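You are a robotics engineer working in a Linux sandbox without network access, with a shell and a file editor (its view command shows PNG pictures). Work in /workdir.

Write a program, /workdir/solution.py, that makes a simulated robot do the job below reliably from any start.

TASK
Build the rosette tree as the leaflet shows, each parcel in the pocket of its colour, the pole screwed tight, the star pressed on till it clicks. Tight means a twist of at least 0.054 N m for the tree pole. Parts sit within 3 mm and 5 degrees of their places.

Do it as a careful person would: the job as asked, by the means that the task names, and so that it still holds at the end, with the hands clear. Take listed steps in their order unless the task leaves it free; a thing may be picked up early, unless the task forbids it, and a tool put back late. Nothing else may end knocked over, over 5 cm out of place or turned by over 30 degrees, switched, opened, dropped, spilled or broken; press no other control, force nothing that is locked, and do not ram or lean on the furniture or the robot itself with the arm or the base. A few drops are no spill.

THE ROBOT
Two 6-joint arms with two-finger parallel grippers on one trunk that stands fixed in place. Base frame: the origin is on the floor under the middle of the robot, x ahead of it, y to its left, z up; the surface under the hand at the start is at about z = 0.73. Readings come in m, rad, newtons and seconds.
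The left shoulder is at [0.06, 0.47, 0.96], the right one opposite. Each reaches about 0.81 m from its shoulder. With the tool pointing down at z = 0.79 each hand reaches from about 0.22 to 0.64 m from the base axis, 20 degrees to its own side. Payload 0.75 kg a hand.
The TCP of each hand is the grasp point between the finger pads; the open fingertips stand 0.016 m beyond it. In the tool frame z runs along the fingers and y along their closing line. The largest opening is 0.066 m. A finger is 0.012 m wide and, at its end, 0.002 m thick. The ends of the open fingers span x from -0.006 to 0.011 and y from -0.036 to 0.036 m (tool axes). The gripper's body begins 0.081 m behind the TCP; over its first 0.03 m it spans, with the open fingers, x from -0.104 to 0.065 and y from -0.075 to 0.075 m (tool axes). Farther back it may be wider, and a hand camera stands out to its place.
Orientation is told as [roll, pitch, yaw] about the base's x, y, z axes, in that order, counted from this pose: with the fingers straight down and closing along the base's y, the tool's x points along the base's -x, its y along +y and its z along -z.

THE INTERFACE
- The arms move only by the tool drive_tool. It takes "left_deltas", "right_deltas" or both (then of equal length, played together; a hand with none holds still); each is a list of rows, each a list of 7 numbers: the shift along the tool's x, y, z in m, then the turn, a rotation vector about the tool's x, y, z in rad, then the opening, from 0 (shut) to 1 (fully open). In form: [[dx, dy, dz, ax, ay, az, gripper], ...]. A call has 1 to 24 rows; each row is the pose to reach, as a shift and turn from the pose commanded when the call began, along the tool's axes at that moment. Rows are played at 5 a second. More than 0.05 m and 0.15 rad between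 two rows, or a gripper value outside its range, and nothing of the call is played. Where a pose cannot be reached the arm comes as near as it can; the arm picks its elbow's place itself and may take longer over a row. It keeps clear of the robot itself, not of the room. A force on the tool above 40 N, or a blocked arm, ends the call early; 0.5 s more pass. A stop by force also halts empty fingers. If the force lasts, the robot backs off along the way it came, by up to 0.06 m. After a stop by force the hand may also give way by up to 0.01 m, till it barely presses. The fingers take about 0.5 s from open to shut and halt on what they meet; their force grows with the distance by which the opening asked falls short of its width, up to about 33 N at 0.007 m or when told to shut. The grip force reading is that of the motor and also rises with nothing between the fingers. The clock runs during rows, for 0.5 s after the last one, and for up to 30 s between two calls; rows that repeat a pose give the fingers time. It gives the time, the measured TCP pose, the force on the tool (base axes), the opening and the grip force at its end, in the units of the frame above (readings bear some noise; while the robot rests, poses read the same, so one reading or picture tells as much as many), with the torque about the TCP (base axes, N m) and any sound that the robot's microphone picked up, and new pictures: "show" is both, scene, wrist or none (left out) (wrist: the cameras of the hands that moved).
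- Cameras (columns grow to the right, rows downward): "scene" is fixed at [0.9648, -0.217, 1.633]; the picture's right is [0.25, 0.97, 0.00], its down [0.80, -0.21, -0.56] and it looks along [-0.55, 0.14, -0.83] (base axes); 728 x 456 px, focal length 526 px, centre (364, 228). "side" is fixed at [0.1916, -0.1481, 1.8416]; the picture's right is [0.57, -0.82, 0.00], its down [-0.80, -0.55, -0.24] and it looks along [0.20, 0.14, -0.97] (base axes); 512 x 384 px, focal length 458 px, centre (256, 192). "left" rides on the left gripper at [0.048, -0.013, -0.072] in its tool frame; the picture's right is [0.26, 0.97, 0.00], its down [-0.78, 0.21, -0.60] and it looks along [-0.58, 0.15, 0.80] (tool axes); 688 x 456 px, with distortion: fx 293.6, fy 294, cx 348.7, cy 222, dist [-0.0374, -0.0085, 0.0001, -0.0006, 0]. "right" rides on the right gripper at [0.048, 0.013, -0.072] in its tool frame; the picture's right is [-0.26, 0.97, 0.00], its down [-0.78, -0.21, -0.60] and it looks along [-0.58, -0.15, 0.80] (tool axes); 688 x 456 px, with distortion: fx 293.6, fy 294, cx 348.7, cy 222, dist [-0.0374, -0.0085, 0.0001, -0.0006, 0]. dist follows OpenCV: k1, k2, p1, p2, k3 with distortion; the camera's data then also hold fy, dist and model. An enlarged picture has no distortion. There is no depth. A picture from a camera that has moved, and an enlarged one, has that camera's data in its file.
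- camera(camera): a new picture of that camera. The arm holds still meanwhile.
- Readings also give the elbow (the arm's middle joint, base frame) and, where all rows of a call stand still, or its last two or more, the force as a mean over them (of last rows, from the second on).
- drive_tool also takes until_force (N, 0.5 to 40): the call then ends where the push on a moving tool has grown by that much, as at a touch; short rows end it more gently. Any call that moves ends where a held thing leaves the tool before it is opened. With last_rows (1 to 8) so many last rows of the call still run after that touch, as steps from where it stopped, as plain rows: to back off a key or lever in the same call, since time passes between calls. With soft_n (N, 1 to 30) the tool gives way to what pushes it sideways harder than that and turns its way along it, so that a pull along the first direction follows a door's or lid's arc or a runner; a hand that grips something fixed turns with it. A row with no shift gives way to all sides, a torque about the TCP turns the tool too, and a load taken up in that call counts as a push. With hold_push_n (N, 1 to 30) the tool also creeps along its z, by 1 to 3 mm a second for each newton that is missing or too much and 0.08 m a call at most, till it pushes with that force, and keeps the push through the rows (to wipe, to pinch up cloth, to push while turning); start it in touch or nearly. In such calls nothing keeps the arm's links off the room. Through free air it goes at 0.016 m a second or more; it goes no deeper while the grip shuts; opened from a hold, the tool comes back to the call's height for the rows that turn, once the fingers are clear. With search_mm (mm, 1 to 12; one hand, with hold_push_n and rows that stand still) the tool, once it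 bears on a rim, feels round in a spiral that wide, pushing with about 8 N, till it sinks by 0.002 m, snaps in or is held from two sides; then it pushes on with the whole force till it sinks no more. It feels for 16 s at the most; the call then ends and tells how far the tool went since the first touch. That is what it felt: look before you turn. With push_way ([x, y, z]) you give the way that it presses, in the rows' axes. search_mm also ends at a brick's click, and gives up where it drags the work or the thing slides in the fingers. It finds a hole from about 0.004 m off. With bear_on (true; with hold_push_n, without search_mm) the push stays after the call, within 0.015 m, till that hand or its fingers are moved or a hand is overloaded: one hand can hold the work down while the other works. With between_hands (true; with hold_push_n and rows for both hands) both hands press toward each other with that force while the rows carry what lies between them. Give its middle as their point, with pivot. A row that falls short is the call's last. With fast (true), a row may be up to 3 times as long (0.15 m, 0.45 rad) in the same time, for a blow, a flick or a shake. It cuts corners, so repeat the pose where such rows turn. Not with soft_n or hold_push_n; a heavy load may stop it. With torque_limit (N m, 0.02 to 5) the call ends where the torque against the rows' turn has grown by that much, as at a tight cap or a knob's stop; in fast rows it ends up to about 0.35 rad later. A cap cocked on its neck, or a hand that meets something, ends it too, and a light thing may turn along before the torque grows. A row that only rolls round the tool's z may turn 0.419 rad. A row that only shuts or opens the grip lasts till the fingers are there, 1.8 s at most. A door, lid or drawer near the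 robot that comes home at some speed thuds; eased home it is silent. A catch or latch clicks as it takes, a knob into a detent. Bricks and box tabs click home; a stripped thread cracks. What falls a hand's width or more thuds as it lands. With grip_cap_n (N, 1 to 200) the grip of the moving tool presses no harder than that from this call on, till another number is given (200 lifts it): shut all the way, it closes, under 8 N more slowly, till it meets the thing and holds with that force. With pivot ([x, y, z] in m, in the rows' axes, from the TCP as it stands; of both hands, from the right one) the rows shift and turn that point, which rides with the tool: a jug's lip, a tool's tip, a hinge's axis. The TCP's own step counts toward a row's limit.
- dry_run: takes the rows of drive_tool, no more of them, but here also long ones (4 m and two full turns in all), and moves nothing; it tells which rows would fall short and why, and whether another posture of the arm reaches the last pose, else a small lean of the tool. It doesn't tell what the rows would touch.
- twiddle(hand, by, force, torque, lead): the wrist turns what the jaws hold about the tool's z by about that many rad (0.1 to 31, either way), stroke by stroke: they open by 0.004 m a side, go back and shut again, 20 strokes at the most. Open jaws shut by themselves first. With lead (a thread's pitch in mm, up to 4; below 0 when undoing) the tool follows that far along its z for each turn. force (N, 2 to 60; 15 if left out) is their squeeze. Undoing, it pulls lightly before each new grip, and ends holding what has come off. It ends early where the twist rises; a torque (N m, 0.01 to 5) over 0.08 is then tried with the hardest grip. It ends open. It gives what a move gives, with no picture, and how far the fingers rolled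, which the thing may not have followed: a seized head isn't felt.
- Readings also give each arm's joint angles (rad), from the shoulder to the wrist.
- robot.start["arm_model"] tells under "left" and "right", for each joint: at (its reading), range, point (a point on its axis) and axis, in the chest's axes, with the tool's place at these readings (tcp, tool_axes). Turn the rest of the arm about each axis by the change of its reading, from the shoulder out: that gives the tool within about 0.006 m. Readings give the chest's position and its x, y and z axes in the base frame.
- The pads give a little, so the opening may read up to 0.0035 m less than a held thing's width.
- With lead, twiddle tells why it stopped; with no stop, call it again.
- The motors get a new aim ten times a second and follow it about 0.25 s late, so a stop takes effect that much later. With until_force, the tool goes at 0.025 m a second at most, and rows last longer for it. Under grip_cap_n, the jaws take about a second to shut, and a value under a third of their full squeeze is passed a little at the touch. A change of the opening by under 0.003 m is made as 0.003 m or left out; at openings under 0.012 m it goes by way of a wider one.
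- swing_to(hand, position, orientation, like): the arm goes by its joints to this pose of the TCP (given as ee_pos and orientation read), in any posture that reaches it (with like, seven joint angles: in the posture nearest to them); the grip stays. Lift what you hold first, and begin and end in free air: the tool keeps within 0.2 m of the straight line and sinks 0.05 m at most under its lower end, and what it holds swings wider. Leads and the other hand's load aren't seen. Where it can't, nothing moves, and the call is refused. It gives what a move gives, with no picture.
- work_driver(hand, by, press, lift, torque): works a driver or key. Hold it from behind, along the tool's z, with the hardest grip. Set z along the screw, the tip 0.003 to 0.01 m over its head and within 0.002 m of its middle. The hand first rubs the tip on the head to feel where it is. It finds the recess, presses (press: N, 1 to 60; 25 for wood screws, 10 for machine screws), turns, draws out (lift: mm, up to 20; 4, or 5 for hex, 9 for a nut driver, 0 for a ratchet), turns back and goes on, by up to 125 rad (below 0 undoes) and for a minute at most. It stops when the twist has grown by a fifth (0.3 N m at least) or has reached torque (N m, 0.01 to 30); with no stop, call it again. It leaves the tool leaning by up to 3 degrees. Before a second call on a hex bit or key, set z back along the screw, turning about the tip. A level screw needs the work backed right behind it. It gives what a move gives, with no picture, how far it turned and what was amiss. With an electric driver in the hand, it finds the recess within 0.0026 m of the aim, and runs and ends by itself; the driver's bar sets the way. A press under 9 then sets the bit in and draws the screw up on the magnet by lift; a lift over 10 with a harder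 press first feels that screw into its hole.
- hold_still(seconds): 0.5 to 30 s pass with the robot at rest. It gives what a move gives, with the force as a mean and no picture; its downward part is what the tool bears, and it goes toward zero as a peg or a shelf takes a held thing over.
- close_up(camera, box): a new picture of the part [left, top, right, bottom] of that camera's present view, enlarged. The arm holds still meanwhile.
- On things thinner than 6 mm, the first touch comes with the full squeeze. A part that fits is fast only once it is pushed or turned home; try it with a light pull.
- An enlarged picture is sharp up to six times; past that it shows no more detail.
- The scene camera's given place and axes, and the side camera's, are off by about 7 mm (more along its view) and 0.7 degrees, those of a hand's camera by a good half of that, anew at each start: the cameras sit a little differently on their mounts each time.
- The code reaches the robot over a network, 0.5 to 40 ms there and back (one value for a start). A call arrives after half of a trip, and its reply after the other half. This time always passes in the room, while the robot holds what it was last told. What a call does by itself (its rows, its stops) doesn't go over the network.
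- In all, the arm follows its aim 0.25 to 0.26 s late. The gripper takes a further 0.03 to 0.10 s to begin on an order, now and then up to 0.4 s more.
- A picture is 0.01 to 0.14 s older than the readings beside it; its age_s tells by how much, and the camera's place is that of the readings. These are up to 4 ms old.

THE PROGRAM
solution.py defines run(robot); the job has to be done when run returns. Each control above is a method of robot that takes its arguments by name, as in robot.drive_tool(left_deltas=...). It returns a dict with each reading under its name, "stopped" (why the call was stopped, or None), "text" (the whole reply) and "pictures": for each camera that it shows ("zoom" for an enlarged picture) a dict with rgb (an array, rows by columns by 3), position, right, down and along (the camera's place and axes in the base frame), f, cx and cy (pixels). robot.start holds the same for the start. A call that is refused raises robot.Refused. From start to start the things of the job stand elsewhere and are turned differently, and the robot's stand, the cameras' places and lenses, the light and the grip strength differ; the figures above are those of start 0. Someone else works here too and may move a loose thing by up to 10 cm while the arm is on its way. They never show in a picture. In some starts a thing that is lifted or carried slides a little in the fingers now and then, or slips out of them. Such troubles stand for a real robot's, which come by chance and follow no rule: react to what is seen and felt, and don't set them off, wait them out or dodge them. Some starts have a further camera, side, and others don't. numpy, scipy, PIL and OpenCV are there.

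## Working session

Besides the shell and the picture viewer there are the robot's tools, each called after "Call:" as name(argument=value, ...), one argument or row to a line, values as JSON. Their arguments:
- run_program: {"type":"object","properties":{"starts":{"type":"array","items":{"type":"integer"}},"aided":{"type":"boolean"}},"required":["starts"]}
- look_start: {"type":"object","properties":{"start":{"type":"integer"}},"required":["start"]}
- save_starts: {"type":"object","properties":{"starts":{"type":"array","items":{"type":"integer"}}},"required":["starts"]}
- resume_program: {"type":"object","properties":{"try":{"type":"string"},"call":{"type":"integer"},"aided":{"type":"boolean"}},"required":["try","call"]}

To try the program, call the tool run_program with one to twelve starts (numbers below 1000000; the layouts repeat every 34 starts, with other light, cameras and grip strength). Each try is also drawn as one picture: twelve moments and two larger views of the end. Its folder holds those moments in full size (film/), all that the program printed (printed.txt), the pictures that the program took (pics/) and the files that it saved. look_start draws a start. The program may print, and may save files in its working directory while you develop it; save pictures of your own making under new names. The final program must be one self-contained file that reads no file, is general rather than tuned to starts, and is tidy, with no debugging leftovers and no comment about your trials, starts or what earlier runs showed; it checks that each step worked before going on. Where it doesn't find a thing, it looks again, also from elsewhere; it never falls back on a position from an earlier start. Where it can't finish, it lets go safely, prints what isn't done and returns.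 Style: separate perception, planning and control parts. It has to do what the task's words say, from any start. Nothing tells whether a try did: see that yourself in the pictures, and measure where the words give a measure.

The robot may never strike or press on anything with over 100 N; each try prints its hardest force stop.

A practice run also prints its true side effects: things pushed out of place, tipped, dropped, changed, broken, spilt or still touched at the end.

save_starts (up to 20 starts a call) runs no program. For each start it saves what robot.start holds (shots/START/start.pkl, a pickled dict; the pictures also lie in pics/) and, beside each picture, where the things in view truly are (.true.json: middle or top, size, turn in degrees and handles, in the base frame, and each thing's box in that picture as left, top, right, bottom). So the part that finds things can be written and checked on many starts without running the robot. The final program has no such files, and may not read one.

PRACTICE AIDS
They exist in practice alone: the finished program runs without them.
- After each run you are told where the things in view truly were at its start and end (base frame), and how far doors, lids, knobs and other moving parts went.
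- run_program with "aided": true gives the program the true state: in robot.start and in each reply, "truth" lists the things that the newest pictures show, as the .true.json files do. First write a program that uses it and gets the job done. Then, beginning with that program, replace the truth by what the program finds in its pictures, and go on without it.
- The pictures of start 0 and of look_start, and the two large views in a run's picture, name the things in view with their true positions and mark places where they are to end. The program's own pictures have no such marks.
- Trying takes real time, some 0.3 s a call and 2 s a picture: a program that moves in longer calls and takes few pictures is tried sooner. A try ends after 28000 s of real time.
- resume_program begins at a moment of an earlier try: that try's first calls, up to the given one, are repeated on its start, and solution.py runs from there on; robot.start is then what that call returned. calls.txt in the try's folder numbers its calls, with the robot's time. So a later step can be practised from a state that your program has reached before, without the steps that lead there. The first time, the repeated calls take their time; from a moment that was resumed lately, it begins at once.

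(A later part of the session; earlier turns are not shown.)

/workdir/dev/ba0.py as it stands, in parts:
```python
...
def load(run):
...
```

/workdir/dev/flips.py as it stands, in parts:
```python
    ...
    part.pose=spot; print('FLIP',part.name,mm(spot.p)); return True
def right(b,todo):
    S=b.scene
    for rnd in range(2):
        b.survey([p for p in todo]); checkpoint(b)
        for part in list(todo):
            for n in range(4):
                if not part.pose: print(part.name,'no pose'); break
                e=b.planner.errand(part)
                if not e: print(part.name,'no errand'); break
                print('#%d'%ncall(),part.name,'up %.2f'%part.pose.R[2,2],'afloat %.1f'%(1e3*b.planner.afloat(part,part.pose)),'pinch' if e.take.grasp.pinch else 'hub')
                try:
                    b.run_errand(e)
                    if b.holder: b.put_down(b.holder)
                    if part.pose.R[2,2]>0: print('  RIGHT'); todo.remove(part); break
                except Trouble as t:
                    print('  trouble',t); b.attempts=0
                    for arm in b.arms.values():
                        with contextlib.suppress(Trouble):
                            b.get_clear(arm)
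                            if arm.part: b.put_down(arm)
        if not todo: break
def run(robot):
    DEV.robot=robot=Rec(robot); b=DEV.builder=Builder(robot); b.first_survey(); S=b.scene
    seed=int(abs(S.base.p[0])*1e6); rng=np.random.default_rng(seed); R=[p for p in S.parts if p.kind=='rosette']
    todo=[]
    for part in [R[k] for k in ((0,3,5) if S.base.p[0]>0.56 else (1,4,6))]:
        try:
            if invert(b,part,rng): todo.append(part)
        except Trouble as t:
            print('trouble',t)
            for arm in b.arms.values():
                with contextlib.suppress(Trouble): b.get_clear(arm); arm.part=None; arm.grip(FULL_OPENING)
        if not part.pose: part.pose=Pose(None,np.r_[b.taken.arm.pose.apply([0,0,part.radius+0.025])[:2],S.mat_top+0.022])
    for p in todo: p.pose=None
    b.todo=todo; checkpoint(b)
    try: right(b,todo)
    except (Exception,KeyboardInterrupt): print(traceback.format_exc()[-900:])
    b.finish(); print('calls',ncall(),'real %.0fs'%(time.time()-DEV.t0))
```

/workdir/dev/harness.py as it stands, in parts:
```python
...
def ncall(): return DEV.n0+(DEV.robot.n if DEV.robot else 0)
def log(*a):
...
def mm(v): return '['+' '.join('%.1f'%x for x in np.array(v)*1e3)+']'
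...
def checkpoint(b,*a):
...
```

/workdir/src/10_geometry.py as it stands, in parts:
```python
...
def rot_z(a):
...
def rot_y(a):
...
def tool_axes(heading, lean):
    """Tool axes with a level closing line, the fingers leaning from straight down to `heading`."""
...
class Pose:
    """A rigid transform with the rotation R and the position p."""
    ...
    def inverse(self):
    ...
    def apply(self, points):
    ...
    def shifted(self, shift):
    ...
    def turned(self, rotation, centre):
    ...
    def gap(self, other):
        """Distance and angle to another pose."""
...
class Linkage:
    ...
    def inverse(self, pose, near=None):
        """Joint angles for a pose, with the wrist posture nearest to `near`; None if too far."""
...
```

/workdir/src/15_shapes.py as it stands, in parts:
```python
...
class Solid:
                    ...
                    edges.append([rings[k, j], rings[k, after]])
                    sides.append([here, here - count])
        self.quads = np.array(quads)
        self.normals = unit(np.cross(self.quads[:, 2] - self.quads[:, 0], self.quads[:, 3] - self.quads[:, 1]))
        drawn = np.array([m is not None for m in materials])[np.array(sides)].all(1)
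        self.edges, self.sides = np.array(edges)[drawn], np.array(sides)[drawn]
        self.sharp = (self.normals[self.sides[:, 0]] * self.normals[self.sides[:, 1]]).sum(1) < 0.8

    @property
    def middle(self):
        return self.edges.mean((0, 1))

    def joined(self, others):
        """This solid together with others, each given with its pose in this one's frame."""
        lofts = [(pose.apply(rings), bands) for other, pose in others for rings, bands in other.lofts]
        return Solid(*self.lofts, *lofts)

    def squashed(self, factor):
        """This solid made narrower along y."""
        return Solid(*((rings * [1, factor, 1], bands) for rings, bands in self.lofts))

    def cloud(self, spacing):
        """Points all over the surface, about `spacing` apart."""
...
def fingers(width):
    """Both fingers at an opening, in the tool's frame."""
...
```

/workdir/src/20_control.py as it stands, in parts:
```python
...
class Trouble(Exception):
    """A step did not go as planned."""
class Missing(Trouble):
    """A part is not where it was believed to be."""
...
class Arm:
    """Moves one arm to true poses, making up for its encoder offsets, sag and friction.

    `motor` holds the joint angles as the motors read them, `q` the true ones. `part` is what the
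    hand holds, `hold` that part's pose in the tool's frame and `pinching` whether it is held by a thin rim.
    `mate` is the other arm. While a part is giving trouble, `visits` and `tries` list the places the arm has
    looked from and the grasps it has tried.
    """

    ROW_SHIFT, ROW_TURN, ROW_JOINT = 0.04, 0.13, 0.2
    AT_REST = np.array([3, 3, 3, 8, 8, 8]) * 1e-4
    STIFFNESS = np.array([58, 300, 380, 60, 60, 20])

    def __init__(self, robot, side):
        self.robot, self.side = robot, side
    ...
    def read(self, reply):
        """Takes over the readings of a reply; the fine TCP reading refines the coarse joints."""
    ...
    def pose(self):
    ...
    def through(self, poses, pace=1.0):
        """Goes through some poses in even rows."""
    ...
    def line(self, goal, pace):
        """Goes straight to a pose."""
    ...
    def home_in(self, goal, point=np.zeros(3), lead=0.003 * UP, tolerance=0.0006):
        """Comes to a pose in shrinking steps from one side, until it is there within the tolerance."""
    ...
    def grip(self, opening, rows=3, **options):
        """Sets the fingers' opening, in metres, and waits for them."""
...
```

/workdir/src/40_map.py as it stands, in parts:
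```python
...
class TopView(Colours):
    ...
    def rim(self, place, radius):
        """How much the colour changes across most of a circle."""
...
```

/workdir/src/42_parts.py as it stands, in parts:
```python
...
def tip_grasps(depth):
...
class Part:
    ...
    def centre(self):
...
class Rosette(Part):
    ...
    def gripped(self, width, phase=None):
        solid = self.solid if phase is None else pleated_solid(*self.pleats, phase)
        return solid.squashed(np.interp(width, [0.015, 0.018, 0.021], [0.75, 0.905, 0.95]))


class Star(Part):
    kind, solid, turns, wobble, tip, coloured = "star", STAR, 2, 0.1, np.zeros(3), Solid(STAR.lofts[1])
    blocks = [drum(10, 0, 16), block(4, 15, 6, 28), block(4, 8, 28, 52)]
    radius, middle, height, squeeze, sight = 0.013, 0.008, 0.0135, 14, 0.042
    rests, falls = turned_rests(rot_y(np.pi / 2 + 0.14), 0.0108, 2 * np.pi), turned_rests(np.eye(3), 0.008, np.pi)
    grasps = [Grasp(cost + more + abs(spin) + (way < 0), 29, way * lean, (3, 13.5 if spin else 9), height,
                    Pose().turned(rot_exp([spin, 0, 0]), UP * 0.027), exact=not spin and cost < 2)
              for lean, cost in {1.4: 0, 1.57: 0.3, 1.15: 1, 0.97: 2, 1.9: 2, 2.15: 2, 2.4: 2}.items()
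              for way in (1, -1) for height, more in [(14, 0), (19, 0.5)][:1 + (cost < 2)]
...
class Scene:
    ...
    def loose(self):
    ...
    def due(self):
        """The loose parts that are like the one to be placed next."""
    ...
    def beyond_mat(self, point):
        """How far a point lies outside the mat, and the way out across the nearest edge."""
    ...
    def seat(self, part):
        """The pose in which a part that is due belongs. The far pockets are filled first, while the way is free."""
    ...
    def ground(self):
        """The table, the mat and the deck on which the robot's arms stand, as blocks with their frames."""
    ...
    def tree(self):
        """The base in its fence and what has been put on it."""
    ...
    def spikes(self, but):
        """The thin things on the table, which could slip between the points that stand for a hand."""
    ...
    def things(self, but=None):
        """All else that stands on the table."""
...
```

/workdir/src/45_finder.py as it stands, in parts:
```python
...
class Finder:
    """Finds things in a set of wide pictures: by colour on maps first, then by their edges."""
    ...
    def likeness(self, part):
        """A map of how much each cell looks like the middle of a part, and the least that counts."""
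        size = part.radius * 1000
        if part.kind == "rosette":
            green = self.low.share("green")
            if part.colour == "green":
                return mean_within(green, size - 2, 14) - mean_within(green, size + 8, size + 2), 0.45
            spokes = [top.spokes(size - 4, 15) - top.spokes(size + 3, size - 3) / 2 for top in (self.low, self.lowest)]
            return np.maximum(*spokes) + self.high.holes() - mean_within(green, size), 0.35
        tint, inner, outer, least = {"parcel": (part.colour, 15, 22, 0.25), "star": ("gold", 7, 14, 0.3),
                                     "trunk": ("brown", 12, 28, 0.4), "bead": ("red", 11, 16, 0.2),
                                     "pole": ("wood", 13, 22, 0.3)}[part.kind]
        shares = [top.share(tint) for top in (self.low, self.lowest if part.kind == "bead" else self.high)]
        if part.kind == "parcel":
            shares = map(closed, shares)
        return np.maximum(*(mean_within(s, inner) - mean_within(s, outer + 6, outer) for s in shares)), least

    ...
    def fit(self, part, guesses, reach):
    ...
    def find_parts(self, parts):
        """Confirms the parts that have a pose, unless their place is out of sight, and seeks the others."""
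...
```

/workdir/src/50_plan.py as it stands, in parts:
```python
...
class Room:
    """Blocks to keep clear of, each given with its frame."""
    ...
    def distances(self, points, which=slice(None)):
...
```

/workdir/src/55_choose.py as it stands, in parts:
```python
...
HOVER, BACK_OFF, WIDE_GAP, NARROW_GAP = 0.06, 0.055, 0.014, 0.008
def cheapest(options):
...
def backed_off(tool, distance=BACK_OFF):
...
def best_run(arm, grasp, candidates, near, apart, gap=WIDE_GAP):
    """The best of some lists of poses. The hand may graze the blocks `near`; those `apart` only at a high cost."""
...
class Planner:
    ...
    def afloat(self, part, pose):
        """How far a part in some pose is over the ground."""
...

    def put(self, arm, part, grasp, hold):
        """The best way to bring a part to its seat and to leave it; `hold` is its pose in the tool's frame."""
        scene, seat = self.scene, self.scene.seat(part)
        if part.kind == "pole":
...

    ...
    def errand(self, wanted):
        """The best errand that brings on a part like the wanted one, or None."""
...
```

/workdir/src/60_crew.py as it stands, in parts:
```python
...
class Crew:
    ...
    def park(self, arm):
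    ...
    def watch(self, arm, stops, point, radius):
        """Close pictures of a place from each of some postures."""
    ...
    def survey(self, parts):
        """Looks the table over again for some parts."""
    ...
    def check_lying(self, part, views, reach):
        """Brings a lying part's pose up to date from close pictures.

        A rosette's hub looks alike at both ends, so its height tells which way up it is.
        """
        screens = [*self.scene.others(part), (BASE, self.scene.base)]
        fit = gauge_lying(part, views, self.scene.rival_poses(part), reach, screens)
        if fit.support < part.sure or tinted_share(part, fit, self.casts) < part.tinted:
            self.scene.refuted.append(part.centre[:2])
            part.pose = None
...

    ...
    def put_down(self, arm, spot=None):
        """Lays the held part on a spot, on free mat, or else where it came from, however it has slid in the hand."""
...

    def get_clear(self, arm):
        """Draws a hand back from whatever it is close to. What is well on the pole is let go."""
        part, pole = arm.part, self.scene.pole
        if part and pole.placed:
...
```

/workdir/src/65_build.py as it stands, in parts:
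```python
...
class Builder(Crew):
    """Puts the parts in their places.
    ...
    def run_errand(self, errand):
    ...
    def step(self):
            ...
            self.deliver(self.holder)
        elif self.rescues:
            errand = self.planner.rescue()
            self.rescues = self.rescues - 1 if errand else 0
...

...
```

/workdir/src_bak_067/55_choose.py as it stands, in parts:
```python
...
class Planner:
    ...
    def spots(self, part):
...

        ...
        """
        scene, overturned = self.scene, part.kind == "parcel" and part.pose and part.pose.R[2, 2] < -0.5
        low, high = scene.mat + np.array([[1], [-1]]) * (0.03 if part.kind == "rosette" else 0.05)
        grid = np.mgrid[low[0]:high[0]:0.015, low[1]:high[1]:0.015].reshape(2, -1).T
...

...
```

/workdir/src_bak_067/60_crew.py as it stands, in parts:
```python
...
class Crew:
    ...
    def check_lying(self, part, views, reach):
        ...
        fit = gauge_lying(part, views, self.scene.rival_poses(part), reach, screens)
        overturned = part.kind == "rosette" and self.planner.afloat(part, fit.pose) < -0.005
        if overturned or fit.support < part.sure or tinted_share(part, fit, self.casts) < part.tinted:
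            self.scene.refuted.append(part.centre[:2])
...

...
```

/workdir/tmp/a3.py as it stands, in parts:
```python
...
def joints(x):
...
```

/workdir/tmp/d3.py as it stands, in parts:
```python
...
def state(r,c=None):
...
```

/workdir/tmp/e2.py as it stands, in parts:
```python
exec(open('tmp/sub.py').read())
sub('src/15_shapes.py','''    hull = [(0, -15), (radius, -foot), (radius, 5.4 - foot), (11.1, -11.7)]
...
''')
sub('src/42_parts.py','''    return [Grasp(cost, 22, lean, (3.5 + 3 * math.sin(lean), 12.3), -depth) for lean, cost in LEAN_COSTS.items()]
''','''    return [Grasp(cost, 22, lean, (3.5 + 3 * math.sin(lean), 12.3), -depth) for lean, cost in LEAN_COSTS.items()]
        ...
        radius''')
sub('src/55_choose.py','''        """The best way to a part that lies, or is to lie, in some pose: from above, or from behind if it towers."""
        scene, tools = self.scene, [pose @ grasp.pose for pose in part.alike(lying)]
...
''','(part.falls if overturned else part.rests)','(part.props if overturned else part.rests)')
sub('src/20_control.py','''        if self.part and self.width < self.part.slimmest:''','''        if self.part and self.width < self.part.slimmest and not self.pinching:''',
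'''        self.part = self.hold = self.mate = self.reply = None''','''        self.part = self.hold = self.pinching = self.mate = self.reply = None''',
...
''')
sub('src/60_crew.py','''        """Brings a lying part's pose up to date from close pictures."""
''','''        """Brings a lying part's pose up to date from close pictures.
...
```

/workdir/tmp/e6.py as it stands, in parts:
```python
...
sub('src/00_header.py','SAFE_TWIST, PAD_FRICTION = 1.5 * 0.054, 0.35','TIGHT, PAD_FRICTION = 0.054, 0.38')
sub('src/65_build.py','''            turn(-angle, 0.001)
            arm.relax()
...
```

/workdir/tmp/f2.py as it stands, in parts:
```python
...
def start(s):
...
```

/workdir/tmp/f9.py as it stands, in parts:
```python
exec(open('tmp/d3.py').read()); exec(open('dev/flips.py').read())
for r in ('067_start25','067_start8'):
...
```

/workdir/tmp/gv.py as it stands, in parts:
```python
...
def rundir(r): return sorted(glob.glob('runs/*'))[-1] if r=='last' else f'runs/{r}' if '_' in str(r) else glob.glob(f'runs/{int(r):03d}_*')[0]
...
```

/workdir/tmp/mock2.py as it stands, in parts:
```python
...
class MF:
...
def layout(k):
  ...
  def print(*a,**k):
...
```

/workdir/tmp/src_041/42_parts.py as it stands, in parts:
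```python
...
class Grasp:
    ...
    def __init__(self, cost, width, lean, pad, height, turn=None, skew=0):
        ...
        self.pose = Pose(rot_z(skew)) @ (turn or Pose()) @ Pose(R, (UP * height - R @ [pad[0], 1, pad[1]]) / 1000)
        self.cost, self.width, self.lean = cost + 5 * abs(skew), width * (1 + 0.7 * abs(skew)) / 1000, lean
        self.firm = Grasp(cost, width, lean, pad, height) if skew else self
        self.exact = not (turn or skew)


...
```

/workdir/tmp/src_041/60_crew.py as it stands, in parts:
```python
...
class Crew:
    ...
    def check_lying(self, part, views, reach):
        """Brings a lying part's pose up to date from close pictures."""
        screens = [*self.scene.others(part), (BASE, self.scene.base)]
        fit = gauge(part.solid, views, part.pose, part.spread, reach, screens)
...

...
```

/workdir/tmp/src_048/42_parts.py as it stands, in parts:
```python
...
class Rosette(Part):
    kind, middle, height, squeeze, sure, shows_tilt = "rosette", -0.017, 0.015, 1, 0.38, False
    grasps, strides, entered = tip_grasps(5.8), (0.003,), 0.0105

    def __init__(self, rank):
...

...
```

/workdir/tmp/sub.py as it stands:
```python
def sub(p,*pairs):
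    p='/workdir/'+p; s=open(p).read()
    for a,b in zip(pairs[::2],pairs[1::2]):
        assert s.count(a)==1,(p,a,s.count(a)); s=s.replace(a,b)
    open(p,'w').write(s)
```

```bash
cd /workdir && sed -n '/^#265/,/^#346/p' runs/068_start8/log.txt | cut -c1-110; grep -E "^#(27[5-9]|28[0-9]|29[0-9]) " runs/068_start8/calls.log | cut -c1-260; grep -v nudge runs/068_start25/log.txt | tail -28 | cut -c1-130
```

```text
#265 362s SURVEY missing: []
#265 362s ERRAND huge cream rosette right lean 1.00 cost 0.2 at [551.7 -375.0 739.6] 
#270 386s    g7 check_lying huge_cream_rosette n1 sup 0.51 d [7.3 -0.2 -13.1] [-5.0 -0.1 -8.4]
#270 386s       tinted 0.94
#270 386s TROUBLE the huge cream rosette has shifted
#270 387s ERRAND huge cream rosette right lean 0.92 cost 4.4 at [559.0 -377.1 745.4] spot [330.7 -254.4 793.6]
#274 394s    g8 check_lying huge_cream_rosette n1 sup 0.81 d [0.0 0.5 -2.3] [-1.4 -0.6 -0.1]
#274 394s       tinted 0.94
#277 397s       nudge [-0.5 -0.1 0.4] step [10.9 18.4 -15.6 9.7 2.8 0.0] err [0.7 -3.7 2.2 -2.9 4.0 0.0]
#279 400s    g9 check_lying huge_cream_rosette n2 sup 0.77 d [-0.6 -0.9 0.8] [0.0 0.8 2.5]
#279 400s       tinted 0.88
#280 402s       nudge [-1.0 -1.3 0.2] step [-7.8 15.3 -39.7 -69.7 -17.7 45.6] err [-2.2 -3.2 0.8 -9.2 1.5 6.5]
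#281 403s       nudge [-0.9 -0.7 0.2] step [4.9 8.5 -11.5 -4.6 -3.9 9.9] err [-2.0 -1.9 -2.2 -17.5 -0.2 14.3]
#282 404s       nudge [-0.4 -0.1 -0.4] step [3.9 4.7 -2.2 13.3 0.0 -8.3] err [-0.9 1.2 -0.6 -3.5 -0.7 -2.0]
#285 409s    grip 0.0064 2.8
#294 424s    g10 check_held huge_cream_rosette n1 sup 0.00 d [1.2 -0.3 4.6] [0.0 -0.0 -0.0]
#294 424s TROUBLE the huge cream rosette does not sit well in the hand
#296 425s       nudge [-0.8 0.0 -0.7] step [-0.7 12.9 -5.9 2.1 -9.4 -10.3] err [-0.4 7.1 -3.1 -1.4 7.1 0.2]
#297 425s       nudge [-0.3 0.2 0.1] step [0.3 -0.9 0.9 2.0 -8.3 -4.0] err [0.8 0.7 -0.7 -0.8 1.9 -1.3]
#298 426s       nudge [0.3 -0.2 0.1] step [-0.8 2.9 0.0 1.3 -3.4 -1.2] err [-0.7 -0.4 -0.3 0.3 -0.3 -7.5]
#303 430s    g11 check_lying huge_cream_rosette n1 sup 0.51 d [-1.2 -0.4 -2.6] [0.0 -0.0 4.9]
#303 430s       tinted 0.08
#303 430s TROUBLE the huge cream rosette does not lie as it was seen
#303 430s ERRAND small green rosette right lean 0.91 cost 0.2 at [452.8 -370.3 726.9] 
#310 442s    g12 check_lying small_green_rosette n1 sup 0.68 d [-0.4 0.1 -0.2] [2.8 1.2 0.3]
#310 442s       tinted 0.84
#310 442s TROUBLE the small green rosette has shifted
#310 443s ERRAND small green rosette right lean 0.91 cost 4.2 at [451.9 -369.6 745.7] spot [472.7 -323.5 782.7
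#316 452s    g13 check_lying small_green_rosette n1 sup 0.88 d [1.9 -0.1 -0.2] [-1.9 -0.7 1.0]
#316 453s       tinted 0.79
#319 456s       nudge [-2.2 0.6 -2.4] step [5.7 4.7 6.9 3.9 -9.1 1.0] err [0.6 3.9 4.9 0.3 -1.3 3.0]
#321 458s    g14 check_lying small_green_rosette n2 sup 0.85 d [-0.1 -0.2 0.3] [0.4 0.1 2.4]
#321 458s       tinted 0.69
#322 460s       nudge [-1.8 -0.5 0.1] step [11.0 12.8 -35.6 -11.9 25.0 -14.7] err [0.6 -1.4 3.1 -5.7 3.0 -1.4]
#323 461s       nudge [0.4 1.1 0.0] step [1.7 4.1 -3.3 6.2 -3.1 0.0] err [2.5 -1.3 1.2 1.0 -3.5 -0.4]
#324 462s       nudge [-0.2 0.3 -0.6] step [-1.2 1.5 1.4 0.0 0.0 0.0] err [1.4 1.1 -0.4 -1.7 0.1 2.3]
#327 467s    grip 0.0064 3.1
#337 487s    g15 check_held small_green_rosette n1 sup 0.44 d [-0.2 0.1 -1.1] [-0.0 -0.0 0.0]
#339 489s       nudge [-1.6 -0.9 1.8] step [3.1 33.9 -16.2 4.4 -11.2 -8.1] err [-1.0 -8.4 8.0 2.1 -0.5 3.0]
#340 490s       nudge [-0.6 -0.1 0.8] step [1.1 17.0 -9.8 0.0 -6.4 -7.2] err [-0.9 -3.4 2.9 -1.1 -0.7 -1.9]
#341 491s       nudge [-0.8 0.2 0.2] step [0.8 9.1 -4.1 3.0 -3.9 -0.9] err [-0.4 -1.2 2.1 -2.7 -1.0 -2.6]
#346 499s    g16 check_lying small_green_rosette n1 sup 0.42 d [-2.6 12.6 11.8] [-1.8 -19.7 11.0]
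#275 swing_to {'hand': 'right', 'position': [0.49782559341762245, -0.47745909172796963, 0.7911934878055081], 'orientation': [-0.9251567979988469, -0.04263520566567314, 2.3298164687451144], 'like': [-0.3556750434331 | t: 323.3
#276 drive_tool {'right_deltas': 4} | t: 324.8 ; right joints allow a turn about the tool's z of: [4.014, -2.094]
#277 drive_tool {'right_deltas': 2} | t: 326.3 ; right joints allow a turn about the tool's z of: [4.014, -2.094]
#278 drive_tool {'right_deltas': 1} | t: 327.5 ; right joints allow a turn about the tool's z of: [4.014, -2.094]
#279 close_up {'camera': 'right', 'box': [202, 98, 347, 194]} | 4.61 times; it has an f, cx and cy of its own
#280 drive_tool {'right_deltas': 2} | t: 330.3 ; right joints allow a turn about the tool's z of: [3.84, -2.094]
#281 drive_tool {'right_deltas': 2} | t: 331.9 ; right joints allow a turn about the tool's z of: [3.84, -2.094]
#282 drive_tool {'right_deltas': 2} | t: 333.4 ; right joints allow a turn about the tool's z of: [3.84, -2.094]
#283 drive_tool {'right_deltas': 1} | t: 334.7 ; right joints allow a turn about the tool's z of: [3.84, -2.094]
#284 drive_tool {'right_deltas': 2} | t: 335.8 ; right joints allow a turn about the tool's z of: [3.84, -2.094]
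#285 drive_tool {'right_deltas': 7, 'grip_cap_n': 1} | t: 338.5 ; right joints allow a turn about the tool's z of: [3.84, -2.094]
#286 drive_tool {'right_deltas': 4} | t: 340.2 ; right joints allow a turn about the tool's z of: [3.665, -2.269] ; stopped in row 4 (right hand): the held thing left the tool; the commanded pose is now the measured one
#287 swing_to {'hand': 'right', 'position': [0.5284655784480528, -0.44288422359793267, 0.8291574697278118], 'orientation': [-0.9272615570303555, -0.04528100809019109, 2.3975189243868957], 'like': [-0.25282806538227 | t: 340.9
#288 drive_tool {'right_deltas': 2} | t: 341.8 ; right joints allow a turn about the tool's z of: [3.665, -2.269]
#289 swing_to {'hand': 'right', 'position': [0.5976150341733293, -0.40537869089513473, 0.8656726570033639], 'orientation': [-0.934380186437711, -0.05850860993322482, 2.405621530732458], 'like': [-0.1350265207332528 | t: 346.2
#290 swing_to {'hand': 'right', 'position': [0.6001533166747238, -0.5299234789412542, 0.9168216157812152], 'orientation': [-0.36941677931806577, -0.5347929193867842, 0.3700568149224343], 'like': [-0.063411211481041 | t: 348.6
#291 swing_to {'hand': 'right', 'position': [0.41500416726366207, -0.2805650120995451, 1.096525293558421], 'orientation': [1.2752257782228626, 0.476977175251589, 0.11679465412267476], 'like': [0.006908160237717011, | t: 351.0
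#292 swing_to {'hand': 'right', 'position': [0.3603648411356236, -0.3249470913013963, 0.8724805575142354], 'orientation': [1.2435765092311732, 0.5247556331762873, 0.0575134788782371], 'like': [-0.12145939397906548, | t: 352.2
#293 drive_tool {'right_deltas': 1} | t: 352.9 ; right joints allow a turn about the tool's z of: [3.491, -2.443]
#294 close_up {'camera': 'right', 'box': [252, 120, 439, 245]} | 3.59 times; it has an f, cx and cy of its own
#295 drive_tool {'right_deltas': 4} | t: 354.3 ; right joints allow a turn about the tool's z of: [3.665, -2.269]
#296 drive_tool {'right_deltas': 2} | t: 355.2 ; right joints allow a turn about the tool's z of: [3.665, -2.269]
#297 drive_tool {'right_deltas': 2} | t: 356.2 ; right joints allow a turn about the tool's z of: [3.665, -2.269]
#298 drive_tool {'right_deltas': 2} | t: 357.1 ; right joints allow a turn about the tool's z of: [3.665, -2.269]
#299 drive_tool {'right_deltas': 1} | t: 357.8 ; right joints allow a turn about the tool's z of: [3.665, -2.269]
#259 254s       tinted 0.77
#265 263s    grip 0.0204 0.8
#270 272s    g8 check_held giant_green_rosette n1 sup 0.82 d [-0.2 -0.1 -0.5] [0.0 -0.0 0.0]
#279 285s    g9 check_lying giant_green_rosette n1 sup 0.15 d [-2.9 -20.0 19.2] [18.1 -4.3 1.2]
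#279 285s TROUBLE the giant green rosette does not lie as it was seen
#279 285s ERRAND medium cream rosette left lean 1.05 cost 1.3 at [431.3 152.2 747.0] 
#284 292s    g10 check_lying medium_cream_rosette n1 sup 0.67 d [-2.1 -0.6 4.9] [-0.9 -6.8 -3.2]
#284 292s       tinted 0.84
#289 298s    g11 check_lying medium_cream_rosette n2 sup 0.68 d [-0.4 -0.0 0.3] [-0.1 -0.4 0.2]
#289 298s       tinted 0.76
#296 305s    grip 0.02 0.5
#300 310s    g12 check_held medium_cream_rosette n1 sup 0.91 d [-0.1 -0.3 -0.2] [-0.0 -0.0 -0.0]
#309 321s    g13 check_lying medium_cream_rosette n1 sup 0.23 d [-4.4 5.6 7.2] [15.3 -8.3 0.8]
#309 321s TROUBLE the medium cream rosette does not lie as it was seen
#409 423s SURVEY missing: []
#409 423s ERRAND giant green rosette left lean 1.04 cost 1.3 at [569.8 157.4 749.2] 
#414 445s    g14 check_lying giant_green_rosette n1 sup 0.72 d [0.8 0.4 1.6] [-0.2 0.7 2.6]
#414 445s       tinted 0.81
#419 450s    g15 check_lying giant_green_rosette n2 sup 0.66 d [-0.4 0.3 0.4] [-0.5 -0.8 6.9]
#419 450s       tinted 0.72
#426 458s    grip 0.0196 1.5
#430 465s    g16 check_held giant_green_rosette n1 sup 0.69 d [-0.1 -0.5 -0.6] [0.0 0.0 -0.0]
#439 476s    g17 check_lying giant_green_rosette n1 sup 0.19 d [-4.0 1.7 19.2] [4.3 25.8 5.3]
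#439 476s TROUBLE the giant green rosette does not lie as it was seen
#439 477s ERRAND medium cream rosette left lean 1.05 cost 4.9 at [403.4 -18.8 749.0] 
#443 483s    g18 check_lying medium_cream_rosette n1 sup 0.65 d [5.7 1.2 6.8] [-6.9 19.9 2.2]
#443 483s       tinted 0.06
#443 483s TROUBLE the medium cream rosette does not lie as it was seen
```

View /workdir/runs/068_start8/film.png

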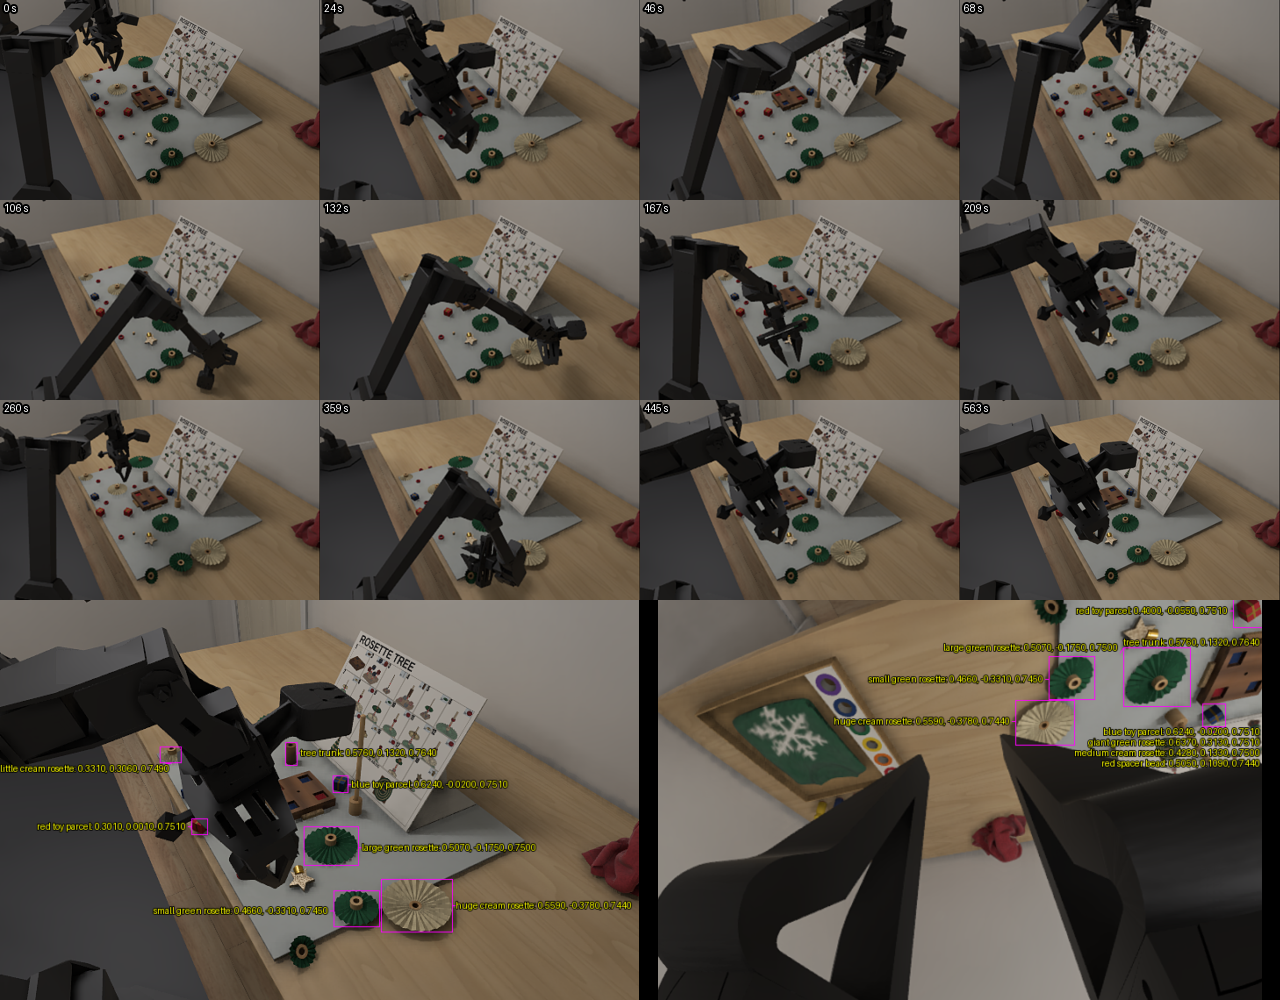

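```bash
cd /workdir && cp src/15_shapes.py tmp/15_new.py && cp src_bak_067/* src/ && cp tmp/15_new.py src/15_shapes.py && grep -n "def tool_axes" -A6 src/10_geometry.py && grep -n "def turned" -A4 src/10_geometry.py && cat > tmp/e3.py <<'EOF'
exec(open('tmp/sub.py').read())
sub('src/42_parts.py','''        self.cost, self.width, self.lean = cost + 5 * abs(skew), width * (1 + 0.7 * abs(skew)) / 1000, lean
''','''        self.cost, self.width = cost + 5 * abs(skew), width * (1 + 0.7 * abs(skew)) / 1000
''','''    @property
    def tip(self):
''','''    @property
    def overturned(self):
        return self.pose and self.pose.R[2, 2] < -0.5

    @property
    def tip(self):
''','''    grasps, strides, entered = tip_grasps(5.8), (0.003,), 0.0105
''','''    grasps, strides, entered, falls = tip_grasps(5.8), (0.003,), 0.0105, [(rot_y(np.pi), 0.017)]
''','''        return solid.squashed(np.interp(width, [0.015, 0.018, 0.021], [0.75, 0.905, 0.95]))
''','''        return solid.squashed(np.interp(width, [0.015, 0.018, 0.021], [0.75, 0.905, 0.95]))

    def somersault(self, heading):
        """The poses that it takes from upside down to upright as it is rolled over its hub's edge and its rim."""
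        radius, foot, _ = self.pleats
        first, poses = math.atan2(foot - 5.5, radius - 11), [Pose(rot_z(heading) @ rot_y(np.pi), self.pose.p)]
        hinges = [(11, 0, first)] + [(radius, foot - 5.5, (np.pi / 2 - first) / 3)] * 3
        for out, down, angle in hinges + [(radius, foot, angle) for angle in (0.25, 0.25, np.pi / 2 - 0.5)]:
            poses.append(poses[-1] @ Pose().turned(rot_y(angle), np.array([out, 0, down]) / -1000))
        return poses
''')
sub('src/55_choose.py','''        scene, overturned = self.scene, part.kind == "parcel" and part.pose and part.pose.R[2, 2] < -0.5
''','''        scene, overturned = self.scene, part.kind == "parcel" and part.overturned
''','''    def put(self, arm, part, grasp, hold):
''','''    def rollover(self, arm, rosette, heading):
        """The best way to roll an overturned rosette over towards a heading, with one finger under its rim."""
        scene, grasp, poses = self.scene, rosette.grasps[0], rosette.somersault(heading)
        apart, points = scene.tree() + scene.things(rosette), rosette.solid.cloud(0.009)
        *swinging, landed = (Room(apart).distances(pose.apply(points)).min() for pose in poses[2:])
        if min(swinging) < 0 or poses[-1].p[0] < scene.mat[0, 0] + 0.03:
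            return None
        tips = [pose.apply([0.65 * rosette.radius - 0.002, 0, -0.012 if k else -0.004]) for k, pose in enumerate(poses)]
        leans, candidates = [0.92 - 0.4 * pose.gap(poses[0])[1] for pose in poses[:-1]], []
        for roll in (rot_z(np.pi / 2), rot_z(-np.pi / 2)):
            finger = Pose(roll.T, [0.0035, 0.001 + roll[0, 1] * (grasp.width + WIDE_GAP) / 2, 0.016])
            tools = [Pose(tool_axes(heading, lean), tip) @ finger.inverse() for lean, tip in zip(leans, tips)]
            candidates.append([backed_off(tools[0]), *tools, backed_off(tools[-1], 0.02)])
        run = best_run(arm, grasp, candidates, scene.ground() + scene.spikes(rosette), apart)
        cramped = 1000 * max(0, 0.005 - landed) + 50 * max(0, scene.beyond_mat(poses[-1].p)[0] + 0.02)
        return run and run._replace(cost=run.cost + cramped + 3 * arm.tries.count(heading))

    def put(self, arm, part, grasp, hold):
''')
sub('src/60_crew.py','''        """Brings a lying part's pose up to date from close pictures."""
''','''        """Brings a lying part's pose up to date from close pictures.

        A rosette's hub looks alike at both ends, so its height has to tell which way up it is.
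        """
        def unlikeliness(pose):
            return abs(self.planner.afloat(part, pose)) + 0.003 * (pose.R[2, 2] * part.pose.R[2, 2] < 0)

''','''        overturned = part.kind == "rosette" and self.planner.afloat(part, fit.pose) < -0.005
        if overturned or fit.support''','''        if part.kind == "rosette":
            fit.pose = min(fit.pose, fit.pose @ Pose(rot_y(np.pi), part.tip), key=unlikeliness)
        if fit.support''','''    def get_clear(self, arm):
''','''    def roll_over(self, rosette):
        """Rights an overturned rosette as one turns a page, since its pleats bear no grip."""
        runs = {(arm, heading): self.planner.rollover(arm, rosette, heading)
                for arm in self.arms.values() for heading in np.arange(24) * np.pi / 12}
        (arm, heading), planned = min(runs, key=lambda way: runs[way].cost if runs[way] else np.inf), rosette.pose
        if not (run := runs[arm, heading]):
            rosette.pose = None
            raise Missing(f"there is no room to roll the {rosette.name} over")
        arm.tries.append(heading)
        self.park(arm.mate)
        arm.grip(run.opening)
        self.check_lying(rosette, self.watch(arm, run.joints[:1], rosette.centre, rosette.sight + 0.015), 0.01)
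        shift = rosette.pose.p - planned.p
        if np.linalg.norm(shift) > 0.006:
            raise Trouble(f"the {rosette.name} has shifted")
        under, *arc = (pose.shifted(shift) for pose in run.poses[1:])
        rosette.pose = None
        arm.line(backed_off(under, 0.01), pace=0.6)
        arm.home_in(under, lead=-0.005 * under.R[:, 2], tolerance=0.0015)
        arm.through(arc, pace=0.3)
        self.survey(self.scene.loose())

    def get_clear(self, arm):
''')
sub('src/65_build.py','''        elif self.rescues:
''','''        elif scene.due()[0].kind == "rosette" and scene.due()[0].overturned:
            self.roll_over(scene.due()[0])
        elif self.rescues:
''')
sub('src/20_control.py','and the grasps it has tried.','and the ways it has tried.')
s=open('dev/flips.py').read()
a,z=s.index('def right'),s.index('def run(')
s=s[:a]+'''def right(b,todo,first=True):
    S=b.scene; survey=b.survey; Builder.survey=lambda *a:None
    for rnd in range(2):
        if rnd or first: survey([p for p in todo])
        checkpoint(b)
        for part in list(todo):
            for n in range(4):
                if not part.pose: print(part.name,'no pose'); break
                print('#%d'%ncall(),part.name,mm(part.centre),'up %.2f'%part.pose.R[2,2],'afloat %.1f'%(1e3*b.planner.afloat(part,part.pose)))
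                if rnd and not part.overturned: break
                try:
                    if part.overturned: log('ROLL',part.name); b.roll_over(part); print('  rolled'); break
                    e=b.planner.errand(part)
                    if not e: print(part.name,'no errand'); break
                    b.run_errand(e)
                    if b.holder: b.put_down(b.holder)
                    if part.pose.R[2,2]>0: print('  RIGHT'); todo.remove(part); break
                except Trouble as t:
                    print('  trouble',t); b.attempts=0
                    for arm in b.arms.values():
                        with contextlib.suppress(Trouble):
                            b.get_clear(arm)
                            if arm.part: b.put_down(arm)
        if not todo: break
'''+s[z:]
open('dev/flips.py','w').write(s)
EOF
python3 tmp/e3.py && dev/build.sh dev/harness.py && cat > tmp/f8.py <<'EOF'
exec(open('tmp/f2.py').read())
for k in map(int,sys.argv[1:]):
  b=start(layout(k)); S=b.scene; rng=np.random.default_rng(k)
  for p in S.parts:
    if p.kind=='rosette':
        home=p.centre[:2].copy()
        for n in range(2):
            for _ in range(200):
                xy=home+(S.base.p[:2]-home)*rng.uniform(0,1)+rng.normal(0,0.04,2)
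                if k==25 and p.size=='medium' and not n: xy=np.array([0.558,0.120])
                p.pose=Pose(rot_y(np.pi),np.r_[xy,S.mat_top-0.009*(S.beyond_mat(xy)[0]>0)])
                if Room(S.tree()+S.things(p)).distances(p.pose.apply(p.solid.cloud(0.009))).min()>0: break
            t=time.process_time(); R=[(r.cost,h,r) for a in b.arms.values() for h in np.arange(24)*np.pi/12 if (r:=b.planner.rollover(a,p,h))]
            R.sort(key=lambda x:x[0])
            if R:
                r=R[0][2]; low=r.poses[1].apply(fingers(r.opening).quads.reshape(-1,3)); i=low[:,2].argmin()
            print(k,p.name,mm(xy),'cpu %.0f'%(time.process_time()-t),len(R),[(round(float(c),1),round(np.degrees(h)),r.arm.side[0]) for c,h,r in R[:2]],R and mm(low[i]-p.pose.p),flush=True)
    p.pose,p.placed=S.seat(p),True
EOF
cat > tmp/f11.py <<'EOF'
exec(open('tmp/d3.py').read())
r='068_start8'; print(sorted(os.listdir(rundir(r))))
for c in (265,449):
    b=state(r,c); V=pickle.load(open(rundir(r)+f'/survey_{c}.pkl','rb'))
    for p in b.todo: p.pose=None
    b.scene.refuted=[]
    Finder(b.scene,V,b.casts,1).find_parts(b.todo)
    for p in b.todo: print(c,p.name,p.pose and (mm(p.centre),round(p.pose.R[2,2],2),round(1e3*b.planner.afloat(p,p.pose),1)))
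EOF
OMP_NUM_THREADS=1 python3 tmp/f11.py > tmp/o1.txt 2>&1 & OMP_NUM_THREADS=1 timeout 100 python3 tmp/f8.py 25 3; wait; cat tmp/o1.txt
```

```text
50:def tool_axes(heading, lean):
51-    """Tool axes with a level closing line, the fingers leaning from straight down to `heading`."""
52-    return rot_z(heading) @ rot_y(-lean) @ TOOL_DOWN
53-
54-
55-class Pose:
56-    """A rigid transform with the rotation R and the position p."""
74:    def turned(self, rotation, centre):
75-        return Pose(rotation @ self.R, rotation @ (self.p - centre) + centre)
76-
77-    def gap(self, other):
78-        """Distance and angle to another pose."""
25 giant green rosette [623.8 191.2] cpu 1 0 [] []
25 giant green rosette [612.4 195.2] cpu 1 0 [] []
25 huge cream rosette [649.4 -238.1] cpu 1 0 [] []
25 huge cream rosette [686.9 -277.7] cpu 1 0 [] []
25 large green rosette [568.8 -199.2] cpu 1 0 [] []
25 large green rosette [573.3 -155.0] cpu 1 0 [] []
25 medium cream rosette [558.0 120.0] cpu 1 0 [] []
25 medium cream rosette [610.3 101.3] cpu 1 0 [] []
25 small green rosette [514.8 -242.0] cpu 1 9 [(0.1, 90, 'r'), (0.1, 75, 'r')] [5.1 -24.2 2.5]
25 small green rosette [464.3 -234.5] cpu 1 5 [(0.4, 60, 'r'), (1.5, 0, 'r')] [-7.7 -23.5 2.5]
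25 little cream rosette [570.2 193.8] cpu 1 0 [] []
25 little cream rosette [556.8 123.7] cpu 1 0 [] []
25 tiny green rosette [536.6 -122.8] cpu 1 0 [] []
25 tiny green rosette [577.6 -133.0] cpu 1 0 [] []
3 giant green rosette [590.0 294.3] cpu 1 0 [] []
3 giant green rosette [455.8 283.5] cpu 1 8 [(5.0, 60, 'l'), (6.9, 15, 'l')] [-17.0 -39.7 2.5]
3 huge cream rosette [545.2 -241.6] cpu 1 0 [] []
3 huge cream rosette [583.2 -252.0] cpu 1 0 [] []
3 large green rosette [406.0 -73.8] cpu 1 0 [] []
3 large green rosette [433.8 -133.3] cpu 1 6 [(0.1, 330, 'r'), (0.4, 135, 'r')] [-31.5 12.6 2.5]
3 medium cream rosette [456.6 100.9] cpu 1 2 [(6.0, 30, 'l'), (35.7, 15, 'l')] [-22.5 -18.9 2.5]
3 medium cream rosette [555.8 109.1] cpu 1 0 [] []
3 small green rosette [407.0 -139.8] cpu 1 9 [(0.1, 135, 'r'), (0.1, 315, 'r')] [20.7 -13.5 2.5]
3 small green rosette [466.9 -168.6] cpu 1 4 [(2.1, 330, 'r'), (3.2, 120, 'r')] [-23.4 7.9 2.5]
3 little cream rosette [475.4 121.0] cpu 1 0 [] []
3 little cream rosette [426.1 84.4] cpu 1 0 [] []
3 tiny green rosette [434.6 -295.3] cpu 1 15 [(0.1, 135, 'r'), (0.1, 120, 'r')] [14.1 -6.9 2.5]
3 tiny green rosette [481.8 -211.1] cpu 1 5 [(0.1, 120, 'r'), (0.1, 105, 'r')] [11.8 -10.3 2.5]
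['calls.log', 'calls.txt', 'film', 'film.png', 'gauges.pkl', 'log.txt', 'nudges.pkl', 'pics', 'printed.txt', 'solution.py', 'state_167.pkl', 'state_265.pkl', 'state_270.pkl', 'state_303.pkl', 'state_310.pkl', 'state_346.pkl', 'state_449.pkl', 'state_454.pkl', 'survey_265.pkl', 'survey_449.pkl', 'survey_94.pkl']
265 huge cream rosette ('[560.4 -377.0 744.7]', np.float64(-0.97), np.float64(-3.3))
265 small green rosette ('[451.4 -369.3 747.6]', np.float64(-0.99), np.float64(0.3))
265 tiny green rosette ('[341.3 -371.1 749.5]', np.float64(-0.68), np.float64(1.1))
449 huge cream rosette ('[548.7 -380.6 741.1]', np.float64(1.0), np.float64(-0.0))
449 tiny green rosette ('[340.2 -370.3 751.3]', np.float64(-0.74), np.float64(2.1))
```

```bash
cd /workdir && cat > tmp/e4.py <<'EOF'
exec(open('tmp/sub.py').read())
sub('src/55_choose.py','''        leans, candidates = [0.92 - 0.4 * pose.gap(poses[0])[1] for pose in poses[:-1]], []
        for roll in (rot_z(np.pi / 2), rot_z(-np.pi / 2)):
            finger = Pose(roll.T, [0.0035, 0.001 + roll[0, 1] * (grasp.width + WIDE_GAP) / 2, 0.016])
            tools = [Pose(tool_axes(heading, lean), tip) @ finger.inverse() for lean, tip in zip(leans, tips)]
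            candidates.append([backed_off(tools[0]), *tools, backed_off(tools[-1], 0.02)])
        run = best_run(arm, grasp, candidates, scene.ground() + scene.spikes(rosette), apart)
        cramped = 1000 * max(0, 0.005 - landed) + 50 * max(0, scene.beyond_mat(poses[-1].p)[0] + 0.02)
        return run and run._replace(cost=run.cost + cramped + 3 * arm.tries.count(heading))
''','''        cost, runs = 1000 * max(0, 0.005 - landed) + 50 * max(0, scene.beyond_mat(poses[-1].p)[0] + 0.02), []
        for side, lean, skew in itertools.product((-1, 1), (0.92, 0.7), (0, -0.3, 0.3, -0.6, 0.6)):
            finger = Pose(rot_z(side * np.pi / 2), [0.0035, 0.001 + side * (grasp.width + WIDE_GAP) / 2, 0.016])
            tools = [Pose(tool_axes(heading + skew, lean), tip) @ finger.inverse() for tip in tips[:-1]]
            way = [backed_off(tools[0]), *tools, backed_off(tools[-1], 0.02)]
            if run := best_run(arm, grasp, [way], scene.ground() + scene.spikes(rosette), apart):
                runs.append(run._replace(cost=run.cost + cost + 10 * (skew ** 2 + 0.92 - lean)))
        return cheapest(runs)
''')
EOF
python3 tmp/e4.py; OMP_NUM_THREADS=1 timeout 100 python3 tmp/f8.py 3 > tmp/o1.txt 2>&1 & OMP_NUM_THREADS=1 timeout 100 python3 tmp/f8.py 25; wait; cat tmp/o1.txt
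```

```text
25 giant green rosette [623.8 191.2] cpu 2 5 [(21.5, 285, 'l'), (26.8, 60, 'l')] [-15.4 38.8 2.5]
25 giant green rosette [612.4 195.2] cpu 3 10 [(21.7, 285, 'l'), (40.2, 60, 'l')] [-16.0 40.1 2.5]
25 huge cream rosette [649.4 -238.1] cpu 2 5 [(6.9, 315, 'r'), (7.8, 300, 'r')] [-29.8 22.5 2.7]
25 huge cream rosette [686.9 -277.7] cpu 2 4 [(9.9, 330, 'r'), (10.5, 300, 'r')] [-32.9 13.9 2.5]
25 large green rosette [568.8 -199.2] cpu 5 15 [(8.7, 135, 'r'), (9.7, 330, 'r')] [28.1 -23.3 2.7]
25 large green rosette [573.3 -155.0] cpu 3 5 [(10.7, 315, 'r'), (20.6, 30, 'r')] [-24.9 18.3 2.5]
25 medium cream rosette [558.0 120.0] cpu 3 5 [(0.6, 15, 'l'), (1.1, 30, 'l')] [-26.7 -12.1 2.5]
25 medium cream rosette [610.3 101.3] cpu 2 3 [(39.7, 345, 'l'), (40.9, 0, 'l')] [-29.1 2.8 2.5]
25 small green rosette [514.8 -242.0] cpu 6 19 [(0.1, 90, 'r'), (0.1, 75, 'r')] [5.1 -24.2 2.5]
25 small green rosette [464.3 -234.5] cpu 5 13 [(0.1, 60, 'r'), (0.6, 0, 'r')] [-7.9 -23.4 2.5]
25 little cream rosette [570.2 193.8] cpu 5 15 [(0.1, 270, 'l'), (0.1, 285, 'l')] [-4.8 19.5 2.5]
25 little cream rosette [556.8 123.7] cpu 4 13 [(0.2, 0, 'l'), (0.3, 15, 'l')] [-19.5 -4.8 2.5]
25 tiny green rosette [536.6 -122.8] cpu 4 11 [(1.2, 330, 'r'), (3.4, 345, 'r')] [-14.1 2.2 2.5]
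25 tiny green rosette [577.6 -133.0] cpu 4 11 [(5.0, 345, 'r'), (8.7, 330, 'r')] [-14.5 -1.5 2.7]
3 giant green rosette [590.0 294.3] cpu 4 16 [(0.9, 15, 'l'), (1.0, 0, 'l')] [-40.2 -15.7 2.5]
3 giant green rosette [455.8 283.5] cpu 5 12 [(2.6, 15, 'l'), (2.7, 0, 'l')] [-40.5 -15.8 2.7]
3 huge cream rosette [545.2 -241.6] cpu 3 10 [(17.7, 345, 'r'), (23.9, 330, 'r')] [-37.1 4.6 2.7]
3 huge cream rosette [583.2 -252.0] cpu 4 11 [(4.5, 330, 'r'), (4.9, 315, 'r')] [-35.9 14.9 2.7]
3 large green rosette [406.0 -73.8] cpu 2 8 [(1.0, 315, 'r'), (3.2, 315, 'l')] [-26.1 19.3 2.5]
3 large green rosette [433.8 -133.3] cpu 4 11 [(0.1, 330, 'r'), (0.4, 135, 'r')] [-31.5 12.6 2.5]
3 medium cream rosette [456.6 100.9] cpu 3 7 [(0.3, 30, 'l'), (0.5, 15, 'l')] [-22.6 -18.6 2.5]
3 medium cream rosette [555.8 109.1] cpu 2 4 [(29.6, 345, 'l'), (32.8, 0, 'l')] [-29.1 2.8 2.5]
3 small green rosette [407.0 -139.8] cpu 6 18 [(0.1, 120, 'r'), (0.1, 330, 'r')] [16.5 -18.4 2.5]
3 small green rosette [466.9 -168.6] cpu 7 18 [(0.1, 120, 'r'), (0.3, 315, 'r')] [16.5 -18.4 2.5]
3 little cream rosette [475.4 121.0] cpu 6 16 [(0.2, 0, 'l'), (0.2, 15, 'l')] [-19.5 -4.8 2.5]
3 little cream rosette [426.1 84.4] cpu 5 22 [(0.1, 15, 'l'), (0.2, 255, 'l')] [-17.5 -10.0 2.5]
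3 tiny green rosette [434.6 -295.3] cpu 7 24 [(0.1, 135, 'r'), (0.1, 120, 'r')] [14.1 -6.9 2.5]
3 tiny green rosette [481.8 -211.1] cpu 7 20 [(0.1, 120, 'r'), (0.1, 105, 'r')] [11.8 -10.3 2.5]
```

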